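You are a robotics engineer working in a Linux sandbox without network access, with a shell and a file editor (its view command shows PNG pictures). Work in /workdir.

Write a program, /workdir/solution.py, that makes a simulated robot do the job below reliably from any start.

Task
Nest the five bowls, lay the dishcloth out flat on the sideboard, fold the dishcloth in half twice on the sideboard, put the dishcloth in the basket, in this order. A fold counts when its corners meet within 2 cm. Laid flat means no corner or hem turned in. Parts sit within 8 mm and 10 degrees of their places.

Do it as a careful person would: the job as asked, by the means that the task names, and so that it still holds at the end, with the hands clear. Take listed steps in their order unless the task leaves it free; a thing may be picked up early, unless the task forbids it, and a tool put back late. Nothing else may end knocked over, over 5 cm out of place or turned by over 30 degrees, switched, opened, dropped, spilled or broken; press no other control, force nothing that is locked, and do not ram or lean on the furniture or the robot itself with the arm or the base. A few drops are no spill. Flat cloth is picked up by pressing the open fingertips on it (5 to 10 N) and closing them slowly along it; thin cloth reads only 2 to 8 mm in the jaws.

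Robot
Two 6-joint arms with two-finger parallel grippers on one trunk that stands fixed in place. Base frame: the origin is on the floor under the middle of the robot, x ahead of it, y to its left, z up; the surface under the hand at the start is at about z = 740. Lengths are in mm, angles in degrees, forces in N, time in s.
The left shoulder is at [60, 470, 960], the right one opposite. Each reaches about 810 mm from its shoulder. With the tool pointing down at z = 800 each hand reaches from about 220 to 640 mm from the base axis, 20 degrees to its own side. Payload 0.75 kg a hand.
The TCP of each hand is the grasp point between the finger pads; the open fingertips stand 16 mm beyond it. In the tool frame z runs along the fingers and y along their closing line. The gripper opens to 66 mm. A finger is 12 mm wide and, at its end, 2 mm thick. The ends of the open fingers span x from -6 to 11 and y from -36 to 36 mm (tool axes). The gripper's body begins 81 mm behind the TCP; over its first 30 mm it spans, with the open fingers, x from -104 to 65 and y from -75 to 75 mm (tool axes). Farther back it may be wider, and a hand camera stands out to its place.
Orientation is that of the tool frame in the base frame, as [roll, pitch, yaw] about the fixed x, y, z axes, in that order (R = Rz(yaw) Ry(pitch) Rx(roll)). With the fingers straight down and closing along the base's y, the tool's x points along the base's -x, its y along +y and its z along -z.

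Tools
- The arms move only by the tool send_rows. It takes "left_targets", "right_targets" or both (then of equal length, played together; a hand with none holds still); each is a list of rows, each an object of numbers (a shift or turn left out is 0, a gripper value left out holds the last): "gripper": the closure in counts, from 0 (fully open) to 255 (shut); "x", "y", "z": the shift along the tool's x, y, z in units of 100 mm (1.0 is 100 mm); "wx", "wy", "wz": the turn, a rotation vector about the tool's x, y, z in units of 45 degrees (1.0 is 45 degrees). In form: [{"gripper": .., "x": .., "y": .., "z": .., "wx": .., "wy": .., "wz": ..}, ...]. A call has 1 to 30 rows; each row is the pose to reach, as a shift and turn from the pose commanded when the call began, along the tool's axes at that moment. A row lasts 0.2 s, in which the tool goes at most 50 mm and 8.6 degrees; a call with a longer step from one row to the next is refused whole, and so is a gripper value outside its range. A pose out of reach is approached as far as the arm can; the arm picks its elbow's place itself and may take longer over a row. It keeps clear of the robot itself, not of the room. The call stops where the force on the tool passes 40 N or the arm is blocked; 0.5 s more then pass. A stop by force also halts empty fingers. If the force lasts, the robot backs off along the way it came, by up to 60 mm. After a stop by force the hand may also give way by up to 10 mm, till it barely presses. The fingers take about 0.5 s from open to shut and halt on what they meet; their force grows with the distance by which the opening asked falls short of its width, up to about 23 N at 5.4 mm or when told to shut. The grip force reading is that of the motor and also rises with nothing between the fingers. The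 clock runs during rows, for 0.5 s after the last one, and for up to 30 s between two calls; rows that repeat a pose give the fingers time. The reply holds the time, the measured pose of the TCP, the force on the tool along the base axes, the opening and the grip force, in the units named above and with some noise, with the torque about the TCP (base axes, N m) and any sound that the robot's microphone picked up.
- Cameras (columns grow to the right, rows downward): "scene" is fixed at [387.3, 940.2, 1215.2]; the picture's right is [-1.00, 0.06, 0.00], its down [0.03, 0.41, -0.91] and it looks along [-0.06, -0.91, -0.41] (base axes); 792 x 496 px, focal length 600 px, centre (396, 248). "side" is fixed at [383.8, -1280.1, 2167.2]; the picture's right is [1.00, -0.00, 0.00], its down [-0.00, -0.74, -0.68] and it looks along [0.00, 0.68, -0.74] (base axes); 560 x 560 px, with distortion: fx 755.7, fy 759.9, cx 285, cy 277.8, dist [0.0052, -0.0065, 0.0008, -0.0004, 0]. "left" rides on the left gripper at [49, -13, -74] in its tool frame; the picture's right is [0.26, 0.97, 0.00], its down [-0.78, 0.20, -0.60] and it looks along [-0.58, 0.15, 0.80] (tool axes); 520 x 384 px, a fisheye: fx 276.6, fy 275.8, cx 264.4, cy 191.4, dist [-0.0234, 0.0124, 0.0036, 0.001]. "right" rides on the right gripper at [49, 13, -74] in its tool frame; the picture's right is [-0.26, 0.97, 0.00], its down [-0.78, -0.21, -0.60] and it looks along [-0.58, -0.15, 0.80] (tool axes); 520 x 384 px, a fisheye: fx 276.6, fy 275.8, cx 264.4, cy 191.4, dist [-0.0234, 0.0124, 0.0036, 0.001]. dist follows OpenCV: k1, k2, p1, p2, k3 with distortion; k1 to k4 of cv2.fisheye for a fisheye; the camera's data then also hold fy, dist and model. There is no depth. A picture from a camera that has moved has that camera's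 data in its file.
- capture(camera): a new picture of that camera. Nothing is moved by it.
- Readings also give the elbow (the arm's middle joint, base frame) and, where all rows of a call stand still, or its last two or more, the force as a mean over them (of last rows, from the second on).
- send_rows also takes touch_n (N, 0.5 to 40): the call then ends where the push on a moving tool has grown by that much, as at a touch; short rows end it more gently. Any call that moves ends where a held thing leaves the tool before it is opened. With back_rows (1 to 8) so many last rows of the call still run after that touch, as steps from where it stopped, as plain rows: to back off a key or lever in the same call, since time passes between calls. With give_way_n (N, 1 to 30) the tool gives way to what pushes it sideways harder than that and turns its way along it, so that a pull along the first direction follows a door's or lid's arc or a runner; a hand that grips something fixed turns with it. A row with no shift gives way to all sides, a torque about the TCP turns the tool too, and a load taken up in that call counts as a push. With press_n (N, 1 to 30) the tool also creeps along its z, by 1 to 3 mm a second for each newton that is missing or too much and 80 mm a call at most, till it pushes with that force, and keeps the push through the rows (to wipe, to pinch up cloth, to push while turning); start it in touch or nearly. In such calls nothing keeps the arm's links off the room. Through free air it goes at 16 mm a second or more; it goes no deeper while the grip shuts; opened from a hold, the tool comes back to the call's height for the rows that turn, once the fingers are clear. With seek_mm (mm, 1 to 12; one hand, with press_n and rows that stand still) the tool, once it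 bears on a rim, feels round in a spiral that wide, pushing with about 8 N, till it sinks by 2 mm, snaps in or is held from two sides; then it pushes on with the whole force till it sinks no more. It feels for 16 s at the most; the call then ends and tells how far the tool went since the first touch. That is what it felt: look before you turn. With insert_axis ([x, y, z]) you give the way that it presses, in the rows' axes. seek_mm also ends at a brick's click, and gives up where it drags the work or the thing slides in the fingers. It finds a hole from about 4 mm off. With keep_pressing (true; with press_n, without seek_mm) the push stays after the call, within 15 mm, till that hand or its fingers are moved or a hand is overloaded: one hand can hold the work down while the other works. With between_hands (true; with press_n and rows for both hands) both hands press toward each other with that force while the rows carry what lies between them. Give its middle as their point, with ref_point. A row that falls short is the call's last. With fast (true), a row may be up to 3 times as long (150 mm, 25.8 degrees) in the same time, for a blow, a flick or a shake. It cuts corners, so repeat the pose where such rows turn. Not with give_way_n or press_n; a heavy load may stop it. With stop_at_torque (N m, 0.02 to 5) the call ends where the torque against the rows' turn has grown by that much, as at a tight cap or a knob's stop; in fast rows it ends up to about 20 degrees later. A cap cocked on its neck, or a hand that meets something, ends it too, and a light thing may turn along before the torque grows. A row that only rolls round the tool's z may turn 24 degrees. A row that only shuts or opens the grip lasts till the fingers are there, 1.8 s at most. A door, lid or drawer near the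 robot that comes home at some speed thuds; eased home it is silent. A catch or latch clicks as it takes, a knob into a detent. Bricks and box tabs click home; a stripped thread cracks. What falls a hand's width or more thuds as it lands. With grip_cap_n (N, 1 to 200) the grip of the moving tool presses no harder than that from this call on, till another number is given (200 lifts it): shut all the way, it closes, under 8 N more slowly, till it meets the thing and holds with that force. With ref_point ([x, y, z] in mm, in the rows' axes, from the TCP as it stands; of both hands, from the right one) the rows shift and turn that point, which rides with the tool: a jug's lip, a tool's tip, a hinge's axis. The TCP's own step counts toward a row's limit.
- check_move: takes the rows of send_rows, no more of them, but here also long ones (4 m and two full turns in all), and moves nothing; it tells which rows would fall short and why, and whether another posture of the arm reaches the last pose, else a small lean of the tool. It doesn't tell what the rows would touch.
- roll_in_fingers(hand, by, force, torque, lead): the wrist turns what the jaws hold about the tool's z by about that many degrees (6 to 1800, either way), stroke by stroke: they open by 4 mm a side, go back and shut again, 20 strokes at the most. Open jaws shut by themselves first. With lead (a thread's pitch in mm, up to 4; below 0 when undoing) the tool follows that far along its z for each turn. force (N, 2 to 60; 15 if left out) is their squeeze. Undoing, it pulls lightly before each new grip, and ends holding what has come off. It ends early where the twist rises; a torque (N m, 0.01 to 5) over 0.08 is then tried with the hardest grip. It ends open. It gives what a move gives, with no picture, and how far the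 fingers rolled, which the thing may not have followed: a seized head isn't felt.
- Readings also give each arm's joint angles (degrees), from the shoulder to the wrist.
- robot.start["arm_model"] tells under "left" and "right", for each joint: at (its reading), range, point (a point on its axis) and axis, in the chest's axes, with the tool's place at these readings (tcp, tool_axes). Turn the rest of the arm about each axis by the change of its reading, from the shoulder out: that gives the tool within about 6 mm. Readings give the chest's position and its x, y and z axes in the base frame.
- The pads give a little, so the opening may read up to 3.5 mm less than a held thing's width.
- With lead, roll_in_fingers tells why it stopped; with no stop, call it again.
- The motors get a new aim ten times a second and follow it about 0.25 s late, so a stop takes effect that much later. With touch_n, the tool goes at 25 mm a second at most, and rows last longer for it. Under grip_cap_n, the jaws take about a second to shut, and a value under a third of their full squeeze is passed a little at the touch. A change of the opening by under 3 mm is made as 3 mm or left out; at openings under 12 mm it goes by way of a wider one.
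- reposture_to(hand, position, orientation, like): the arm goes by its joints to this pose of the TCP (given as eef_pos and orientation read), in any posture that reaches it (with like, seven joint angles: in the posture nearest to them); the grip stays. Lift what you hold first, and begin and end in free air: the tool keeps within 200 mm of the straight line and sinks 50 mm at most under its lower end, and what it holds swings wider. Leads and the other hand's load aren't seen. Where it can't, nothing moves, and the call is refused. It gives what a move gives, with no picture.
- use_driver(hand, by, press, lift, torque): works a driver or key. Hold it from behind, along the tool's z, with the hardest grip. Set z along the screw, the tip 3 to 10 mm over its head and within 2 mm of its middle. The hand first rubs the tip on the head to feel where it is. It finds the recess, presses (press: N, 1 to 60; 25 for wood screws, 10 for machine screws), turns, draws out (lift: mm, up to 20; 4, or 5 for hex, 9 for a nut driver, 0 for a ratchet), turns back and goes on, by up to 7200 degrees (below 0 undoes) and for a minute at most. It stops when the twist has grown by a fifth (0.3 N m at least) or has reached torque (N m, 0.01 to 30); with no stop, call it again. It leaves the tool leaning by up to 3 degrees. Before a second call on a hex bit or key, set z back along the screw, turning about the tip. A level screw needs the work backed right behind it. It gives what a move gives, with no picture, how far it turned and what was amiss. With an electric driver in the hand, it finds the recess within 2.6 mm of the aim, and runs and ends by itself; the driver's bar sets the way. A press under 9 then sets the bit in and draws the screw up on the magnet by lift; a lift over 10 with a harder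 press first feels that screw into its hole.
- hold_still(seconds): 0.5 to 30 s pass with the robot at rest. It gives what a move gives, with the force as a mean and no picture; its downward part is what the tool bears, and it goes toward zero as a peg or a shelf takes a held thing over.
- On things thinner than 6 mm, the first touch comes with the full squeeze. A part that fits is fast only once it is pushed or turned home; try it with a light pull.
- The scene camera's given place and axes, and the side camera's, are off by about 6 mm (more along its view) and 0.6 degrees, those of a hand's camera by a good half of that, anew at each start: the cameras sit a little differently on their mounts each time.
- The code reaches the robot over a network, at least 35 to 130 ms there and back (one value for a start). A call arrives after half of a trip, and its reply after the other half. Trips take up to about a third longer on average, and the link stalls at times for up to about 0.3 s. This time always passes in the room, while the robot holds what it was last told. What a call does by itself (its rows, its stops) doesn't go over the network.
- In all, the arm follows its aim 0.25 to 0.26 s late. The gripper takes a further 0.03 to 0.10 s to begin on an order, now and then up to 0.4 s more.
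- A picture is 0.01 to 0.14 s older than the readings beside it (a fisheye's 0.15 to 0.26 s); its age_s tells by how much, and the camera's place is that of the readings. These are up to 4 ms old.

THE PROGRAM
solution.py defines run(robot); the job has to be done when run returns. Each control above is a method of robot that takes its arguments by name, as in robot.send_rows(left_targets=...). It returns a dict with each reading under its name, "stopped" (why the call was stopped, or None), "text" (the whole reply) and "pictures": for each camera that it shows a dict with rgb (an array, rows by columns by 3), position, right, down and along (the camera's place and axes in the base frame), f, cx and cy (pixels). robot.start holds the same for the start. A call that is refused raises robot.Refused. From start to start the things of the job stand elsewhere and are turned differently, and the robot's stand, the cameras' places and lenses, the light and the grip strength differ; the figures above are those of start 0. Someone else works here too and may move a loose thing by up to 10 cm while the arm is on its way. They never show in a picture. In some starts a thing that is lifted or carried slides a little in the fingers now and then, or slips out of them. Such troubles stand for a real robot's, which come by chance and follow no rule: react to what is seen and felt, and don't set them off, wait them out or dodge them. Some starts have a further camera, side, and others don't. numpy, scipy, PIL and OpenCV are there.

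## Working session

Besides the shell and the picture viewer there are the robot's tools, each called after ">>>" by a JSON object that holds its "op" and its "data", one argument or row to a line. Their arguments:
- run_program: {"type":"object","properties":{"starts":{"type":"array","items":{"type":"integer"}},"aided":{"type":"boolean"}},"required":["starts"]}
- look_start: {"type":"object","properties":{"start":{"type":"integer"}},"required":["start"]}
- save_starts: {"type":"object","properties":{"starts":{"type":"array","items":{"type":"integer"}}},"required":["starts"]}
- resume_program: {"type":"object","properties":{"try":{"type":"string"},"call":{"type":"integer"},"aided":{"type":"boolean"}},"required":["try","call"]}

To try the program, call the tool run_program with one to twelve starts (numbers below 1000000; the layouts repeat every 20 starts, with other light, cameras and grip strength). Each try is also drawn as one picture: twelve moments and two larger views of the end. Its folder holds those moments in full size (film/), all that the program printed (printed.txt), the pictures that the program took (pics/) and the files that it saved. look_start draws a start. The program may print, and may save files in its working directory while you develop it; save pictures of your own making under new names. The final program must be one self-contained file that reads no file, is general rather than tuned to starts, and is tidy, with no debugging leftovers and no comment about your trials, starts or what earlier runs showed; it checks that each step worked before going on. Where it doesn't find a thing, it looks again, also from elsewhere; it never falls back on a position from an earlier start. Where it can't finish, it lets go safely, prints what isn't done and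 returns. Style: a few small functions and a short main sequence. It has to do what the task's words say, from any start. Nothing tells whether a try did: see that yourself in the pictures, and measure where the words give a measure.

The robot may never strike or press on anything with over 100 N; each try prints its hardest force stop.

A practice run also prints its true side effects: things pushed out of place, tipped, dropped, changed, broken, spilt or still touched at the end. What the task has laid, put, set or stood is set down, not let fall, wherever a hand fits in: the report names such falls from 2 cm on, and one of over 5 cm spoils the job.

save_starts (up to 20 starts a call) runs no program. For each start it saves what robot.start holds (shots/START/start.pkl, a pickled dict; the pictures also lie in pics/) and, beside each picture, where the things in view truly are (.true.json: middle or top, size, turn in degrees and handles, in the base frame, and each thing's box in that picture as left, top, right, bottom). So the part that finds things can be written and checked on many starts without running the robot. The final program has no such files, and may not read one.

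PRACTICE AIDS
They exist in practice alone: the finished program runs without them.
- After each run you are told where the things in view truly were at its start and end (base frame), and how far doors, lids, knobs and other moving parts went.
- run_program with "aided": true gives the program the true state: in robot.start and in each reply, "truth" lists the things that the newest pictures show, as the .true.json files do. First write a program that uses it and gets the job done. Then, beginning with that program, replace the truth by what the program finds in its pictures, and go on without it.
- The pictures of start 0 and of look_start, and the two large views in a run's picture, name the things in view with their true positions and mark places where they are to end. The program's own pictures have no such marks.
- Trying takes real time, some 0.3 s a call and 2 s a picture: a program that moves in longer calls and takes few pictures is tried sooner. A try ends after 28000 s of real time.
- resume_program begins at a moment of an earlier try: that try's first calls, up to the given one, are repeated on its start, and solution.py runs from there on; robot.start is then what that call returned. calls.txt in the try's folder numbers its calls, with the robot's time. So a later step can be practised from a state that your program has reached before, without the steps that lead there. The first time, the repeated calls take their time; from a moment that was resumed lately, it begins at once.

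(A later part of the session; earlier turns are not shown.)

```bash
cd /workdir; cat src/2_ways.py; cat src/5_cloth_view.py
```

```text
# ---------------------------------------------------------------- ways of the hands

def travel(body, arm, pose, clearance=75.0, **how):
    """Go to a pose by a way on which the fingertips keep a height over the sideboard."""
    start, end = [(at(p, max(p[2] - TOP, clearance)), axes) for p, axes in (arm.goal, pose)]
    route = [start] if start[0][2] > arm.goal[0][2] + 1 else []
    joints = arm.posture(pose)
    if joints is not None and abs(joints - arm.aim)[5] > 80:
        for share in (1 / 3, 2 / 3):
            route.append((between(start, end, share)[0], arm.pose_at(arm.aim + share * (joints - arm.aim))[1]))
    route += [end] if end[0][2] > pose[0][2] + 1 else []
    body.go({arm: route + [pose]}, **how)


def make_way(body, arm, point):
    """Take the other hand off to its own side, if it is near a point that this one is going to."""
    other = body.right if arm is body.left else body.left
    if (other.goal[0][1] - point[1]) * other.side < 230:
        aside = np.clip(point[1] + 300 * other.side, -420, 420)
        travel(body, other, (at((340, aside), 150), pointing()), rest=0)


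def overlook(body, arm, point, distance=230):
    """A view of a point from as nearly straight above as the arm allows."""
    make_way(body, arm, point)
    sight = np.array([-0.33, 0.08 * arm.side, 0.94])
    away = bearing(point - arm.points[0])
    for lean, heading in ((-16, 0), (-8, 0), (0, 0), (10, away), (20, away), (30, away), (40, away)):
        axes = pointing(0, lean, heading)
        pose = point - axes @ (distance * sight + arm.mount[0] - TIP), axes
        if arm.ease(pose) > 8 and body.room(pose) > 15:
            break
    travel(body, arm, pose, rest=2, width=OPEN)
    return body.look(arm)


def carry(body, stations, speed=70, tolerance=None):
    """Take what the hands hold through the stations, each a pose for every hand."""
    for station in stations:
        routes = {arm: [pose] for arm, pose in station.items()}
        for _ in range(3):
            arrived = body.move(routes, speed, rest=int(station is stations[-1]))
            if not all(arm.holding for arm in station):
                raise Mishap("the fingers lost their hold")
            if arrived:
                break
        else:
            raise Mishap("an arm was stopped on its way")
    if tolerance:
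        body.go(routes, tolerance=tolerance)


def let_go(body, arms):
    """Set down whatever these hands hold, open them and raise them clear."""
    holding = [arm for arm in arms if arm.holding]
    if holding:
        body.move({arm: [(at(arm.pose[0], 18), arm.pose[1])] for arm in holding}, speed=60, touch_n=10)
        body.fingers(holding, 12)
    body.move({arm: [(at(arm.pose[0], max(85, arm.pose[0][2] - TOP)), arm.pose[1])] for arm in arms}, speed=70)
    body.fingers(arms, OPEN)


# ---------------------------------------------------------------- seeing the cloth and the basket

LENGTH, BREADTH = 360.0, 280.0                # of the cloth
BASKET = np.array([271.0, 221.0, 43.0])       # its rim's length, breadth and height
CHECK = 20.0                                  # side of the cloth's checks; it creases along their borders


def nearest_border(view, point, heading):
    """The border between checks that passes a point most closely, across a heading; None if unclear."""
    along, aside = np.meshgrid(np.arange(-40, 40.0), np.arange(-14, 15.0, 2))
    hidden = view.hidden().astype(np.float32)
    redness = np.log((view.rgb[..., 0] + 5) / (view.rgb[..., 1] + 5))
    best = 0.0
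    for slant in np.arange(-0.3, 0.31, 0.06):
        pixels = view.pixels(point + (along + slant * aside)[..., None] * level(heading)
                             + aside[..., None] * level(heading + 90))
        weight = (1 - sample(hidden, pixels)) * np.cos(along * np.pi / 82)
        values = sample(redness, pixels)
        values -= (values * weight).sum(1, keepdims=True) / (weight.sum(1, keepdims=True) + 1e-6)
        wave = (values * weight * np.exp(1j * np.pi * along / CHECK)).sum()
        clarity = abs(wave) / np.sqrt((values ** 2 * weight).sum() * weight.sum() + 1e-6)
        if clarity > best:
            best, offset = clarity, (np.angle(wave) / np.pi * CHECK) % CHECK - CHECK / 2
    return point + offset * level(heading) if best > 0.4 else None


class Plan:
    """A view laid out on a level over the sideboard, a pixel to the mm, and the cloth in it."""
    LOW, SIZE = np.array([200, -560]), (480, 1000)

    def __init__(self, view, body, height=3.0):
        self.view, self.height = view, height
        xy = np.moveaxis(np.indices(self.SIZE), 0, -1) + self.LOW
        pixels = view.pixels(np.dstack([xy, np.full(self.SIZE, TOP + height)]))
        self.seen = sample((~view.hidden()).astype(np.float32), pixels) > 0.9
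        logs = np.log(sample(view.rgb, pixels) + 4)
        self.redness, self.warmth = logs[..., 0] - logs[..., 1], logs[..., 1] - logs[..., 2]
        board = self.seen & (xy[..., 0] > body.front + 3) & (xy[..., 0] < body.wall - 3)
        for bowl_height in (0, 50):
            spots = xy + (view.eye[:2] - xy) * (bowl_height - height) / (view.eye[2] - TOP - height)
            board &= np.linalg.norm(spots - body.bowls[0].place[:2], axis=-1) > 62
        checks = shrink(board & (self.redness - self.warmth > 0.36), 2)
        self.cloth = np.zeros(self.SIZE, bool)
        if checks.sum() > 500:
            cool = board & (self.warmth < np.median(self.warmth[checks]) + 0.12)
            near = cv2.distanceTransform((~checks).astype(np.uint8), cv2.DIST_L2, 3) < 42
            _, labels = cv2.connectedComponents(grow(shrink(cool & near, 2), 2).astype(np.uint8))
            self.cloth = (np.bincount(labels[checks], minlength=labels.max() + 1) > 200)[labels] & (labels > 0)
        self.points = np.argwhere(self.cloth) + self.LOW

    def probe(self, image, points):
        return sample(image.astype(np.float32), np.atleast_2d(points[..., :2] - self.LOW)[..., ::-1])

    def shows(self, point):
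        """Whether all is in view for some way round a point."""
        return self.probe(shrink(self.seen, 8), point[None, None]).item() > 0.5

    def edge(self, point, heading):
        """Where the cloth's red and pink checks end on the way from a point of it toward a heading."""
        along, aside = np.meshgrid(np.arange(0, 220.0), np.arange(-20, 21.0, 2))
        band = point + along[..., None] * level(heading) + aside[..., None] * level(heading + 90)
        dyed = self.probe(self.cloth & grow(shrink(self.redness - self.warmth > 0.07, 2), 2), band) > 0.5
        return point + (np.percentile((dyed * along).max(1), 75) + 0.5) * level(heading)

    def corner(self, heading):
        """The cloth's outermost point toward a heading."""
        reach = self.points @ level(heading)[:2]
        return at(self.points[reach > reach.max() - 2].mean(0) + 2 * level(heading)[:2], self.height)

    def basket(self):
        """Middle and heading of the basket, whose wicker is yellower than the wood; None if not seen."""
        yellowness = cv2.GaussianBlur(self.warmth - self.redness, (0, 0), 1.5)
        bare = self.seen & ~grow(self.cloth, 4)
        wood, wicker = np.percentile(yellowness[bare & (self.warmth > 0.25)], (15, 90))
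        votes = np.clip(3 * (yellowness - wood) / (wicker - wood + 1e-6) - 1.3, -1, 1) * bare
        best, found = 0.3, None
        for heading in range(-20, 21, 2):
            outline = cv2.boxPoints(((150, 170), tuple(BASKET[1::-1]), -heading)) * 16
            stencil = cv2.fillPoly(np.zeros((340, 300), np.float32), [outline.astype(np.int32)], 1, shift=4)
            scores = cv2.matchTemplate(votes.astype(np.float32), stencil / stencil.sum(), cv2.TM_CCORR)
            if scores.max() > best:
                best = scores.max()
                found = at(self.LOW + np.unravel_index(scores.argmax(), scores.shape) + (170, 150)), heading
        return found


def find_cloth(body):
    """A plan that shows the cloth, from over the middle of the sideboard or else from its ends."""
    for arm, xy in ((body.right, (410, -50)), (body.left, (410, 150)), (body.right, (410, -280))):
        plan = Plan(overlook(body, arm, at(xy), 360), body)
        if len(plan.points) > 5000:
            return plan
    raise Unfinished("the dishcloth was not found")


def see_corner(body, heading, guess):
    """The cloth's corner toward a heading, looked at from over it, and the plan that shows it."""
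    for _ in range(4):
        plan = Plan(overlook(body, body.left if heading > 0 else body.right, guess, 260), body)
        corner = (plan if len(plan.points) > 2000 else find_cloth(body)).corner(heading)
        trace("corner", heading, guess[:2].round(), corner[:2].round(), plan.shows(corner), truly(body, corner))
        if plan.shows(corner) and apart(corner, guess) < 70:
            return corner, plan
        guess = corner
    raise Mishap("a corner of the dishcloth could not be seen")


def check_fold(plan, size):
    """Middle and heading of the folded cloth in a plan, if its outline has the size that it should."""
    if len(plan.points) < 5000:
        raise Mishap("the folded dishcloth is not where it was laid")
    middle, sides, angle = cv2.minAreaRect(plan.points.astype(np.float32))
    trace("OUTLINE", np.round(middle), np.round(sides), round(angle), len(plan.points), truly())
    if abs(np.sort(sides) - size).max() > 30:
        raise Mishap("a fold did not come out even")
    return at(middle), (angle + 45) % 90 - 45


def find_basket(body):
    """Middle and heading of the basket, looked at from over it."""
    point = at((440, -330))
    for other in (at((440, -220)), at((380, -400)), at((500, -330)), point):
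        found = Plan(overlook(body, body.right, point - [25, 0, 0], 310), body, BASKET[2]).basket()
        trace("basket", found)
        if found and apart(found[0], point) < 50:
            return found
        point = found[0] if found else other
    raise Unfinished("the basket was not found")
```

```bash
cd /workdir; cat src/3_view.py; cat src/4_bowls.py; cat dev/t17.py; cat dev/chk.py; cat dev/pl.py; cat dev/tail.py; cat dev/st.py; cat dev/tr.sh
```

```text
# ---------------------------------------------------------------- pictures

FINGER_CORNER = np.array([9.0, 33.0, 15.0])   # an open finger's corner nearest to the camera
FINGER_HULL = np.array([[10, -1, 16], [-2, -1, 16], [10, 3, 16], [23, 18, -40], [30, 22, -50],
                        [30, -1, -50], [-17, -1, -55], [-12, 0, -80], [10, 30, -75]], float)


class View:
    """A hand camera's picture, with the arm's state when it was taken."""

    def __init__(self, picture, arm):
        self.arm, self.joints, self.width = arm, arm.joints, arm.width
        self.rgb = cv2.GaussianBlur(picture["rgb"].astype(np.float32), (0, 0), 0.7)
        hue, self.saturation, self.value = cv2.split(cv2.cvtColor(self.rgb, cv2.COLOR_RGB2HSV))
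        self.hue = np.where(hue > 300, hue - 360, hue)
        self.focal = np.array([picture["f"], picture["fy"]])
        self.centre = np.array([picture["cx"], picture["cy"]])
        self.bend = np.r_[np.array(picture["dist"])[::-1], 1.0]
        self.place()

    def place(self):
        """Work out the camera's pose from the arm's present calibration."""
        tcp, axes, _ = self.arm.chain(self.joints + self.arm.offset)
        self.tool = tcp, axes
        self.eye, self.axes = tcp + axes @ self.arm.mount[0], axes @ self.arm.mount[1]

    def pixels(self, points):
        local = (points - self.eye) @ self.axes
        angle = np.arctan2(np.linalg.norm(local[..., :2], axis=-1), local[..., 2])[..., None]
        return unit(local[..., :2]) * angle * np.polyval(self.bend, angle ** 2) * self.focal + self.centre

    def sights(self, pixels):
        """Directions of the pixels in the camera's own axes."""
        plane = (pixels - self.centre) / self.focal
        angle = bent = np.linalg.norm(plane, axis=-1, keepdims=True)
        for _ in range(4):
            angle = bent / np.polyval(self.bend, angle ** 2)
        return np.concatenate([unit(plane) * np.sin(angle), np.cos(angle)], axis=-1)

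    def on_level(self, pixels, height=0.0):
        rays = self.sights(pixels) @ self.axes.T
        return self.eye + rays * (TOP + height - self.eye[2]) / np.minimum(rays[..., 2:], -1e-3)

    def tool_pixels(self, points):
        return self.pixels(self.tool[0] + points @ self.tool[1].T)

    def hidden(self):
        """Mask of the picture's border and of what the fingers cover."""
        mask = np.ones(self.value.shape, np.uint8)
        mask[2:-2, 2:-2] = self.value[2:-2, 2:-2] < 12
        share = np.linspace(0, 1, 12)[:, None, None, None]
        for side in (-1, 1):
            hull = (FINGER_HULL + [0, self.width / 2, 0]) * [1, side, 1]
            lines = (hull[:, None] * share + hull * (1 - share)).reshape(-1, 3)
            cv2.fillConvexPoly(mask, cv2.convexHull(self.tool_pixels(lines).astype(np.int32)), 1)
        return grow(mask, 3)

    def coloured(self, low, high, least, most=1.0):
        """Mask of a range of hue and saturation."""
        return ((self.hue >= low) & (self.hue <= high) & (self.saturation >= least)
                & (self.saturation <= most) & (self.value > 20))

    def outline(self, contour, barred):
        """Sub-pixel sights along a contour, off the barred mask, weighted by the edge's sharpness."""
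        along = np.roll(contour, -4, 0) - np.roll(contour, 4, 0)
        keep = ~barred[contour[:, 1], contour[:, 0]] & (np.arange(len(contour)) % 3 == 0)
        points, across = contour[keep], unit(along[keep, ::-1] * [-1.0, 1.0])
        if len(points) < 8:
            return np.zeros((0, 3)), np.zeros(0)
        steps = np.arange(-3, 3.1, 0.25)
        profile = sample(self.rgb, points[:, None] + across[:, None] * steps[:, None])
        slope = np.linalg.norm(profile[:, 4:] - profile[:, :-4], axis=2)
        peak = np.maximum(slope - 0.85 * slope.max(1, keepdims=True), 0) + 1e-9
        shift = peak @ steps[2:-2] / peak.sum(1)
        return self.sights(points + across * shift[:, None]), np.clip(slope.max(1) / 15, 0.1, 1)


def sample(image, pixels):
    pixels = pixels.astype(np.float32)
    return cv2.remap(image, pixels[..., 0], pixels[..., 1], cv2.INTER_LINEAR)


def disc(radius):
    return cv2.getStructuringElement(cv2.MORPH_ELLIPSE, (2 * radius + 1,) * 2)


def grow(mask, radius):
    return cv2.dilate(mask.astype(np.uint8), disc(radius)) > 0


def shrink(mask, radius):
    return cv2.erode(mask.astype(np.uint8), disc(radius)) > 0


def contours(mask, least_area):
    """Outer contours of a mask, the largest first."""
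    found, _ = cv2.findContours(mask.astype(np.uint8), cv2.RETR_EXTERNAL, cv2.CHAIN_APPROX_NONE)
    found = sorted(found, key=cv2.contourArea, reverse=True)
    return [contour[:, 0] for contour in found if cv2.contourArea(contour) >= least_area]


# ---------------------------------------------------------------- seeing the bowls

class Bowl:
    """A bowl of the set: a cone's frustum of known size and colour, and where its foot is."""

    def __init__(self, name, rim, height, foot, colour):
        self.name, self.rim, self.height, self.colour = name, rim, height, colour
        self.flare = (rim - foot) / height
        self.place = None

    def blob(self, view, within):
        """Contour of the largest patch of its colour near its place (anywhere, if that is unknown)."""
        mask = shrink(grow(view.coloured(*self.colour), 1), 1)
        best, best_size = None, 0.0
        for contour in contours(mask, 120):
            middle = view.on_level(contour.mean(0), 0.7 * self.height)
            if self.place is not None and np.linalg.norm((middle - self.place)[:2]) > within:
                continue
            hull = cv2.convexHull(contour)        # bridges the notch that a highlight cuts
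            shape = hull if cv2.contourArea(contour) > 0.8 * cv2.contourArea(hull) else contour
            filled = cv2.fillPoly(np.zeros(mask.shape, np.uint8), [shape], 1)
            size = (cv2.distanceTransform(filled, cv2.DIST_L2, 3).max()
                    * np.linalg.norm(middle - view.eye) / view.focal[0])
            if best_size < size < 1.6 * self.rim and size > (0.25 if within < 99 else 0.62) * self.rim:
                best, best_size = contour, size
        return best

    def barred(self, view, bowls):
        """Mask of where the fingers or a bowl that stands elsewhere may cut its outline."""
        mask = view.hidden()
        for other in bowls:
            if other is not self and np.linalg.norm((other.place - self.place)[:2]) > 25:
                mask |= grow(shrink(view.coloured(*other.colour), 2), 4)
        return mask

    def sightings(self, view, bowls, within):
        """Sights along its outline, and their weights."""
        contour = self.blob(view, within)
        if contour is None:
            return np.zeros((0, 3)), np.zeros(0)
        return view.outline(contour, self.barred(view, bowls))

    def misses(self, view, sights, foot, axes=np.eye(3)):
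        """By how many pixels the sights pass outside its silhouette, with its foot there."""
        eye, rays = (view.eye - foot) @ axes, sights @ view.axes.T @ axes
        drift = rays[:, :2] / np.minimum(rays[:, 2:], -0.02)
        start, pace = eye[:2] - drift * eye[2], np.linalg.norm(drift, axis=1) + 1e-9
        along = (start * drift).sum(1) / pace
        aside = np.sqrt(np.maximum((start ** 2).sum(1) - along ** 2, 0))
        ratio = np.minimum(self.flare / pace, 0.9999)
        height = np.clip((aside * ratio / np.sqrt(1 - ratio ** 2) - along) / pace, 0, self.height)
        point = start + drift * height[:, None]
        gap = np.linalg.norm(point, axis=1) - self.rim + self.flare * (self.height - height)
        distance = np.hypot(np.linalg.norm(point - eye[:2], axis=1), eye[2] - height)
        return gap / np.hypot(1, (unit(point) * drift).sum(1)) / distance * view.focal[0]


def bowl_set():
    """The five bowls, the largest first."""
    return [Bowl("blue", 55.7, 50.3, 46.2, (196, 240, 0.30)),
            Bowl("green", 47.7, 46.4, 37.8, (76, 160, 0.30)),
            Bowl("yellow", 40.2, 42.5, 30.8, (34, 64, 0.68)),
            Bowl("orange", 32.2, 38.6, 22.9, (14, 31, 0.72)),
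            Bowl("red", 24.4, 34.8, 14.8, (-14, 12, 0.63))]


# ---------------------------------------------------------------- calibration

SURVEY = {  # fingertip place, yaw, lean and its heading: varied enough to tell the joints apart
    "right": [((380, -280, 960), 0, 0, 0), ((430, -90, 950), 90, 40, 90), ((380, 30, 975), 60, 25, 80),
              ((335, 20, 970), 20, 38, 80), ((370, 70, 895), 45, 35, 70), ((420, 90, 870), 90, 35, 70),
              ((370, -60, 885), 90, 0, 0), ((430, -30, 850), 0, 20, 0)],
    "left": [((365, 120, 900), -30, 22, -70), ((435, 150, 900), 60, 25, 90), ((405, 170, 925), 20, 22, 90),
             ((470, 260, 935), 0, -15, 0), ((435, 325, 875), -70, 20, -90), ((385, 255, 865), 0, 20, 0),
             ((400, 200, 865), -90, 0, 0), ((370, 250, 980), 0, 0, 0)]}
WOOD = (16, 44, 0.27, 0.68)


def finger_corners(views):
    """Pixels of the two open fingers' corners: the dark shapes that stay put in all the views."""
    steady = np.percentile([view.value for view in views], 75, axis=0).astype(np.float32)
    corners = []
    for side in (-1, 1):
        corner = FINGER_CORNER * [1, side, 1]
        expected, beyond = views[0].tool_pixels(np.array([corner, corner + [1.2, -0.6 * side, 0.6]]))
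        left, top = expected.astype(int) - 40
        window = cv2.resize(steady[top:top + 100, left:left + 80], None, fx=4, fy=4)
        split, _ = cv2.threshold(window.astype(np.uint8), 0, 1, cv2.THRESH_OTSU)
        split = (np.median(window[window <= split]) + np.percentile(window[window > split], 15)) / 2
        contour = contours(window < split, 0)[0]
        ahead = contour @ unit(beyond - expected)
        corners.append((contour[ahead > ahead.max() - 2].mean(0) - 1.5) / 4 + (left, top))
    return np.array(corners)


def board_sightings(view, bowls):
    """Sights along the outline of the bare wood."""
    barred = view.hidden()
    for bowl in bowls:
        barred |= grow(shrink(view.coloured(*bowl.colour), 1), 6)
    found = [view.outline(contour, barred)[0] for contour in contours(shrink(grow(
        view.coloured(*WOOD), 1), 1), 1500)]
    sights = np.vstack(found + [np.zeros((0, 3))])
    rays = sights @ view.axes.T
    points = view.eye + rays * (TOP - view.eye[2]) / np.minimum(rays[:, 2:], -1e-3)
    near = (np.linalg.norm(points - view.eye, axis=1) < 550) & (abs(points[:, 1]) < 420)
    return sights[near], points[near, 0]


def commonest(values, low, high):
    marks = np.arange(low, high)
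    return float(marks[np.argmax([(abs(values - mark) < 3).sum() for mark in marks])])


def adjust(body, bowls, views, nominal, corners, state, within, scales):
    """Fit joint offsets, camera mounts, the bowls' places and the top's edges to all the views."""
    def apply(x):
        for arm, part in zip(body.arms, (x[:12], x[12:24])):
            arm.offset = part[:6]
            arm.mount = (nominal[arm][0] + part[6:9], nominal[arm][1] @ turn(part[9:]))
        for bowl, xy in zip(bowls, x[24:34].reshape(5, 2)):
            bowl.place = at(xy)
        body.front, body.wall = x[34:]
        for view in views:
            view.place()

    def residuals(x):
        apply(x)
        parts = []
        for arm in body.arms:
            view = next(view for view in views if view.arm is arm)
            miss = view.tool_pixels(FINGER_CORNER * [[1, -1, 1], [1, 1, 1]]) - corners[arm]
            parts += [miss.ravel() / 2] * 60
        parts += [bowl.misses(view, sights, bowl.place) * weight for view, bowl, sights, weight in rims]
        for view, edge, sights in edges:
            normal = unit(np.cross([0, 1, 0], at((x[34 + edge], 0)) - view.eye))
            parts.append(0.6 * view.focal[0] * sights @ view.axes.T @ normal)
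        return np.concatenate(parts)

    apply(state)
    rims = [(view, bowl, *bowl.sightings(view, bowls, within)) for view in views for bowl in bowls]
    wood = [(view, *board_sightings(view, bowls)) for view in views]
    depths = np.concatenate([xs for _, _, xs in wood])
    state = np.r_[state[:34], commonest(depths, 200, 320), commonest(depths, 580, 700)]
    edges = [(view, edge, sights[abs(xs - state[34 + edge]) < within / 4])
             for view, sights, xs in wood for edge in (0, 1) if within < 60]
    spread = np.r_[np.tile([3, 2, 2, 6, 3, 5, 5, 5, 5, 0.35, 0.35, 0.35], 2), np.full(12, 40.0)]
    state = fit(residuals, np.r_[np.zeros(24), state[24:]], spread, scales, state)
    apply(state)
    return state


def survey(body, shift):
    """Pictures of the sideboard from both hands in varied postures."""
    views = []
    for arm in (body.right, body.left):
        for place, *angles in SURVEY[arm.name]:
            body.go({arm: [(np.add(place, shift), pointing(*angles))]}, rest=2, width=OPEN)
            arm.sag = arm.sag + 0.3 * (arm.aim - arm.joints)
            views.append(body.look(arm))
        if arm is body.right:
            body.go({arm: [body.park_pose(arm)]})
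    return views


def rough_place(bowl, views):
    """Where most of the views show a bowl; None unless two of them do."""
    blobs = [(view, bowl.blob(view, np.inf)) for view in views]
    seen = [view.on_level(blob.mean(0), 0.7 * bowl.height) for view, blob in blobs if blob is not None]
    return np.median(seen, axis=0)[:2] if len(seen) > 1 else None


def calibrate(body):
    """Look round till all the bowls are seen, and calibrate the arms on them."""
    views = []
    for shift in ((0.0, 0.0, 0.0), (-20.0, -40.0, 20.0)):
        views += survey(body, shift)
        places = [rough_place(bowl, views) for bowl in body.bowls]
        missing = [bowl.name for bowl, place in zip(body.bowls, places) if place is None]
        if not missing:
            break
        body.go({body.left: [body.park_pose(body.left)]})
    else:
        raise Unfinished(f"the {missing[0]} bowl was not found")
    nominal = {arm: arm.mount for arm in body.arms}
    corners = {arm: finger_corners([view for view in views if view.arm is arm]) for arm in body.arms}
    state = np.r_[np.zeros(24), np.ravel(places), 0, 0]
    for within, scales in ((90, np.geomspace(30, 3, 8)), (50, (3, 2, 1.5, 1)), (30, [0.7] * 6)):
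        state = adjust(body, body.bowls, views, nominal, corners, state, within, scales)


# ---------------------------------------------------------------- nesting the bowls

BITE = 11.0                                   # how far the fingertips go down a bowl's wall
CARRY = 62.0                                  # height of a carried bowl's foot: over all the rims
NARROWING = np.geomspace(12, 0.8, 10)
WATCH = at((380, -90), 170), pointing(90, 32, 90)     # from here the right hand sees the bowls
NEST_Y = 320.0                                # with the nest this far left, the cloth can be spread


def find_bowl(view, bowl, bowls, within=130):
    """Update the bowl's place from a view; False if it does not show there, standing upright."""
    sights, weights = bowl.sightings(view, bowls, within)
    if len(sights) < 18:
        return False
    height = bowl.place[2] - TOP
    middle = view.on_level(bowl.blob(view, within).mean(0), height + 0.7 * bowl.height)
    best, best_count = None, 0
    for start in (bowl.place, middle):
        xy = fit(lambda xy: bowl.misses(view, sights, at(xy, height)) * weights,
                 start[:2], (60, 60), NARROWING)
        count = (abs(bowl.misses(view, sights, at(xy, height))) < 2.5).sum()
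        if count > best_count:
            best, best_count = xy, count
    span = bowl.rim / np.linalg.norm(middle - view.eye) * view.focal[0]
    if best_count < max(0.45 * len(sights), 0.4 * span):
        return False
    bowl.place = at(best, height)
    return True


def search_bowl(body, bowl):
    """Look for a bowl from over its last place, then from over other parts of the sideboard."""
    bowl.place = at(bowl.place)
    for point in (bowl.place, at((400, 330)), at((520, 300)), at((480, 150)), at((360, 150))):
        view = overlook(body, body.left, point + 25 * UP, 270)
        for other in body.bowls:
            if other is not bowl and other.place[2] == TOP:
                find_bowl(view, other, body.bowls)
        if find_bowl(view, bowl, body.bowls, 250):
            return
    raise Unfinished(f"the {bowl.name} bowl was not found standing upright")


def rim_grip(bowl, foot, side, flip, lean):
    """Pose of the fingers astride the bowl's wall, at the heading that side names."""
    out = level(side)
    down, across = -unit(UP + bowl.flare * out), flip * unit(out - bowl.flare * UP)
    axes = np.column_stack([np.cross(across, down), across, down]) @ turn([0, lean, 0])
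    return foot + UP * (bowl.height - BITE) + out * (bowl.rim - 1.3 - bowl.flare * BITE), axes


def grip_cost(body, bowl, foot, side, flip, lean):
    """How awkward a grip is for the left arm."""
    pose = rim_grip(bowl, foot, side, flip, lean)
    facing = abs(bearing(-pose[1][:, 0]))
    if body.room(pose) < 8 or facing > 125:
        return np.inf
    ease = min(body.left.ease(pose), body.left.ease(shifted(pose, CARRY * UP)))
    return (np.inf if ease < 0 else max(0, 25 - ease) + max(0, 30 - body.room(pose))
            + 0.2 * abs(lean) + 0.02 * facing)


def plan_grip(body, bowl):
    """Choose a grip (side, flip, lean) that suits both the bowl's place and the nest's."""
    def crowding(side):
        finger = bowl.place + level(side) * (bowl.rim + 12)
        gap = min(apart(other.place, finger) - other.rim for other in body.bowls if other is not bowl)
        return 3 * max(0, 22 - gap)

    plans, sides = [], range(0, 360, 15)
    for flip in (-1, 1):
        for lean in (0, -12, 12, -24, 24):
            puts = np.array([grip_cost(body, bowl, body.bowls[0].place, side, flip, lean) for side in sides])
            for side in sides:
                cost = grip_cost(body, bowl, bowl.place, side, flip, lean) + crowding(side)
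                plans.append((cost + (puts + swing_cost(np.array(sides) - side)).min(), side, flip, lean))
    if not np.isfinite(min(plans)[0]):
        raise Unfinished(f"the {bowl.name} bowl is out of reach")
    return min(plans)[1:]


def swing_cost(degrees):
    swing = abs((degrees + 180) % 360 - 180)
    return np.where(swing <= 90, 0.05 * swing, np.inf)


def pick_bowl(body, bowl):
    """Line up over a bowl, take it by its rim and lift it; the grip that holds it."""
    arm = body.left
    for _ in range(5):
        planned, grip = bowl.place, plan_grip(body, bowl)
        lift = UP * (68 + BITE - bowl.height)
        travel(body, arm, shifted(rim_grip(bowl, planned, *grip), lift), width=OPEN, tolerance=2.5, rest=2)
        if not find_bowl(body.look(arm), bowl, body.bowls):
            search_bowl(body, bowl)
        elif apart(bowl.place, planned) < 12:
            break
        trace("MOVED", bowl.name, planned.round(), bowl.place.round())
    else:
        raise Unfinished(f"the {bowl.name} bowl could not be lined up")
    trace("pick", bowl.name, bowl.place.round(1), (bowl.place - planned).round(1), grip)
    pose = rim_grip(bowl, bowl.place, *grip)
    body.fingers([arm], 22)
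    body.go({arm: [shifted(pose, 22 * unit(UP + bowl.flare * level(grip[0]))), pose]}, speed=70, tolerance=1.2)
    body.fingers([arm], 0, rows=4)
    carry(body, [{arm: shifted(pose, CARRY * UP)}], speed=90)
    return grip


def follow_nest(body, view):
    """If a view shows that the nest has been moved, note its new place and return True."""
    base = body.bowls[0]
    before = base.place
    if not find_bowl(view, base, body.bowls) or apart(base.place, before) < 10:
        trace("watch", (base.place - before).round(1))
        base.place = before
        return False
    trace("NEST MOVED", before.round(), base.place.round())
    for bowl in body.bowls[1:]:
        if bowl.place[2] > TOP:
            bowl.place = bowl.place + base.place - before
    return True


def lower_into_nest(body, bowl, grip):
    """Carry the held bowl over the nest, which the other hand's camera watches, and set it in."""
    arm, base, host = body.left, body.bowls[0], body.bowls[body.bowls.index(bowl) - 1]
    for _ in range(4):
        put = min(range(0, 360, 15), key=lambda side: (
            grip_cost(body, bowl, base.place, side, *grip[1:]) + swing_cost(side - grip[0])))
        carry(body, [{arm: rim_grip(bowl, at(base.place, CARRY), put, *grip[1:])}], speed=130, tolerance=2)
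        if not follow_nest(body, body.look(body.right)):
            break
    middle, seat = (host.place + base.place) / 2 + level(put), base.height - bowl.height
    carry(body, [{arm: rim_grip(bowl, at(middle, seat + 26), put, *grip[1:])}], speed=80, tolerance=1.2)
    trace("held", bowl.name, 11)
    body.go({arm: [rim_grip(bowl, at(middle, seat + 11), put, *grip[1:])]}, speed=40)
    body.fingers([arm], 8, rows=3)
    body.go({arm: [shifted(arm.goal, 22 * unit(UP + bowl.flare * level(put)))]}, speed=60, rest=0)


def is_nested(body, bowl):
    """Look whether the bowl sits upright in the middle of the nest."""
    base, before = body.bowls[0], bowl.place
    for distance in (190, 250):
        view = overlook(body, body.left, at(base.place, 50), distance)
        bowl.place = at(base.place, base.height - bowl.height)
        if find_bowl(view, bowl, body.bowls, 60) and apart(bowl.place, base.place) < 9:
            trace("nested", bowl.name, (bowl.place - base.place).round(1))
            return True
        trace("NOT NESTED", bowl.name, (bowl.place - base.place).round(1))
        bowl.place = before
        follow_nest(body, view)
    return False


def nest_bowls(body):
    for bowl in body.bowls[1:]:
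        for _ in range(4):
            try:
                travel(body, body.right, WATCH, rest=0)
                lower_into_nest(body, bowl, pick_bowl(body, bowl))
            except Mishap as why:
                trace("MISHAP", why)
                bowl.place = at(body.left.pose[0])
                let_go(body, [body.left])
            if is_nested(body, bowl):
                break
            search_bowl(body, bowl)
        else:
            raise Unfinished(f"the {bowl.name} bowl could not be nested")


def make_room(body):
    """Push the nest to the left, cradled between the open fingertips, till the cloth has room."""
    arm, base = body.left, body.bowls[0]

    def cradle(foot_y, height):
        return at((base.place[0], foot_y - 44), height), pointing(90, 24, 90)

    for _ in range(3):
        if base.place[1] > NEST_Y - 25:
            return
        travel(body, arm, cradle(base.place[1] - 22, 75), width=OPEN, rest=2)
        if follow_nest(body, body.look(arm)):
            continue
        body.go({arm: [cradle(base.place[1] - 16, 18)]}, speed=70, tolerance=2)
        body.go({arm: [cradle(NEST_Y, 18)]}, speed=40, rest=2)
        body.go({arm: [cradle(NEST_Y - 20, 22), cradle(NEST_Y - 25, 80)]}, speed=70)
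        view = overlook(body, arm, at((base.place[0], NEST_Y), 50), 250)
        for bowl in body.bowls:
            bowl.place = np.array([bowl.place[0], NEST_Y, bowl.place[2]])
        follow_nest(body, view)
    raise Unfinished("the nest could not be pushed aside to make room for the cloth")


from chk import *
spot=at((351,111),5); corner=at((472,133))
print(abs(corner_hold(corner)[1]-pointing(-90,52,-90)@turn([0,0,270])).max())
lifts=[crease_hold(at(spot+[x,y,0],h),lean,roll) for x,y,h,lean,roll in ((0,0,5,25,25),(6, -4, 35, 27, 15), (14, -8, 55, 30, 5), (24, -14, 75, 32, -3), (38, -20, 95, 34, -3), (48, -25, 108, 36, -3))]
def under(back, depth, height, width=60):
    point, axes = corner_hold(at(corner - [back, depth, 0], height), 44, 30)
    return point + axes[:, 1] * np.sign(axes[2, 1]) * width / 2, axes
follow(R,lifts)
A=[under(34,-22,75),under(34,20,8),under(28,20,8)]
follow(L,A,60); print([gap(lifts[5],p,0,60) for p in A],gap(lifts[3],A[2],0,60)); print(A[2][1].round(2))
grip=under(16,26,28,0); follow(L,[grip]); top=lifts[3][0]; way=grip[0]-top; span=np.linalg.norm(way); way=unit(way); print(span)
for hang in (5,28):
  def station(share):
    point = top + share * (at((350, 112), 125) - top)
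    return crease_hold(point, 32 + 18 * share, -3+(hang+3) * share),corner_hold(point + span * unit(way + share * (unit([span, -3, -8])-way)), 44-6*share, 30*(1-share))
  S=[station(s) for s in (0,1/3,2/3,1)]
  def st2(y, height, lean, dip=38, roll=hang, x=350 + span):
    point=at((x,y),height); return crease_hold(point+[-span,3,8],lean,roll),corner_hold(point,dip)
  S+=[st2(*e) for e in ((118, 210, 70, 42),(135, 290, 85, 45),(195, 336, 95, 48),(125, 316, 95, 48), (55, 296, 95, 48), (-25, 235, 90, 44), (-80, 143, 80),(-35,142,68,38,0))]
  follow(R,[s[0] for s in S]); print([gap(*s) for s in S])
from load import *
import pickle
st=pickle.load(open('/workdir/runs/070_start115/fold1.pkl','rb')); arms={}
for dd in st['arms']:
    a=Arm.__new__(Arm); a.__dict__.update(dd); arms[a.name]=a
R,L=arms['right'],arms['left']
def box(lo,hi,n=5): return np.stack(np.meshgrid(*[np.linspace(l,h,n) for l,h in zip(lo,hi)]),-1).reshape(-1,3)
def hull(w=0):
    P=[box((-37,-75,-105),(37,75,-65),7),box((-106,-24,-140),(0,24,-92)),box((37,-28,-100),(70,28,-60)),box((-35,-35,-230),(35,35,-105))]
    for s in np.linspace(0,61,8):
        h=6+s*0.42; t=2+s*0.33
        for sd in (-1,1): P.append(box((3.5-h,sd*w/2,16-s),(3.5+h,sd*(w/2+t),16-s),3))
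    return np.vstack(P)
def pts(p,w=0): return p[0]+(hull(w)-TIP)@p[1].T
def gap(p,q,w=0,v=0):
    from scipy.spatial import cKDTree
    return round(cKDTree(pts(p,w)).query(pts(q,v))[0].min()), round(np.linalg.norm(p[0]-190*p[1][:,2]-q[0]+190*q[1][:,2]))
def follow(a,poses,w=0):
    j=a.posture(poses[0]); last=poses[0]
    for p in poses:
        worst=0
        for s in np.linspace(0,1,11)[1:]:
            k=a.joints_for(between(last,p,s),j)
            if k is None: print('unreachable',between(last,p,s)[0].round()); return
            worst=max(worst,abs(k-j).max()); j=k
        last=p; P=pts(p,w); B=P[np.linalg.norm(P-p[0],axis=1)>45]; m=(P[:,2]>845)&(P[:,2]<890)
        print(a.name[0],(p[0]-[0,0,TOP]).round(),j.round(),'step',round(worst),'low',round(B[:,2].min()-TOP),'x',round(P[:,0].min()),round(P[:,0].max()),'slab',round(P[m,0].min()) if m.any() else None)
from views import *
import re
def board(run,name='fold1'):
    st=pickle.load(open('/workdir/runs/%s/%s.pkl'%(run,name),'rb'))
    class B: front=st['front']; wall=st['wall']; bowls=bowl_set()
    for b,p in zip(B.bowls,st['bowls']): b.place=p
    return B
def view_before(run,label,k=0):
    vs,log=views(run); t=open('/workdir/runs/%s/trace.txt'%run).read(); n=int(re.findall(r'#(\d+) '+label,t)[k])
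    return [v for v in vs if v.rec[0]<=n][-1]
import re,glob,sys,numpy as np
for r in sorted(sum([glob.glob('runs/%s_start*'%b) for b in sys.argv[1:]],[])):
    t=open(r+'/trace.txt').read()
    if 'checkpoint fold1' not in t: continue
    t=t[t.index('checkpoint fold1'):]; out=[]
    for k in ('checkpoint fold1',' spread ',' hang ',' turn '):
        m=re.search(k+r'.*?GAPS (\[.*?\]) (\[.*?\]) NL \[.*?\] NR (\[.*?\])',t)
        if m: out.append(k.split()[-1][:2]+' '+(m[1]+m[2]+(m[3] if k in(' hang ',' turn ') else '')).replace(' ',''))
    m=re.search(r' out \| SPREAD (\S+)',t)
    print(r[5:8],r[-3:],*out[1:],m[1] if m else '')
# st.py run n_scene n_hand starts... : per start a row of the last scene crops and hand pictures
import sys,glob,cv2,numpy as np
run=sys.argv[1]; sel=sys.argv[2].split(','); rows=[]
for s in sys.argv[3:]:
    d='runs/%s_start%s/pics/'%(run,s); L=[]
    for c in sel:
        f=sorted(glob.glob(d+'*_%s.png'%dict(s='scene',l='left',r='right')[c[0]]))[-int(c[1:])]; im=cv2.imread(f)
        im=im[130:370,220:520] if c[0]=='s' else im[0:352,40:480]
        im=cv2.resize(im,(325,260),interpolation=cv2.INTER_CUBIC); im=(255*(im/255.)**0.75).astype(np.uint8)
        cv2.putText(im,s+' '+f.split('/')[-1][:-4],(5,16),0,0.5,(0,255,255),1); L.append(im)
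    rows.append(np.hstack(L))
cv2.imwrite('v/a.jpg',np.vstack(rows),[cv2.IMWRITE_JPEG_QUALITY,90])
#!/bin/sh
# tr.sh run 'regex' width starts...
cd /workdir; r=$1; x=$2; w=$3; shift 3
for s in "$@"; do echo "== $s $(grep -h ' V ' runs/${r}_start$s/trace.txt | sed -e "s/.* V //" -e "s/'shots': ([^)]*),\?//" -e "s/['{} ]//g")"; sed -n '/checkpoint fold1/,$p' runs/${r}_start$s/trace.txt | grep -hE "^[0-9]* #[0-9]* ($x)( |\$)" | sed -e 's/^[0-9]* #[0-9]* //' -e 's/ top [0-9]* open.*//' -e 's/\.0\b//g' -e 's/, /,/g' -e 's/SPREAD/SP/' -e 's/checkpoint //' | cut -c1-$w; done
```

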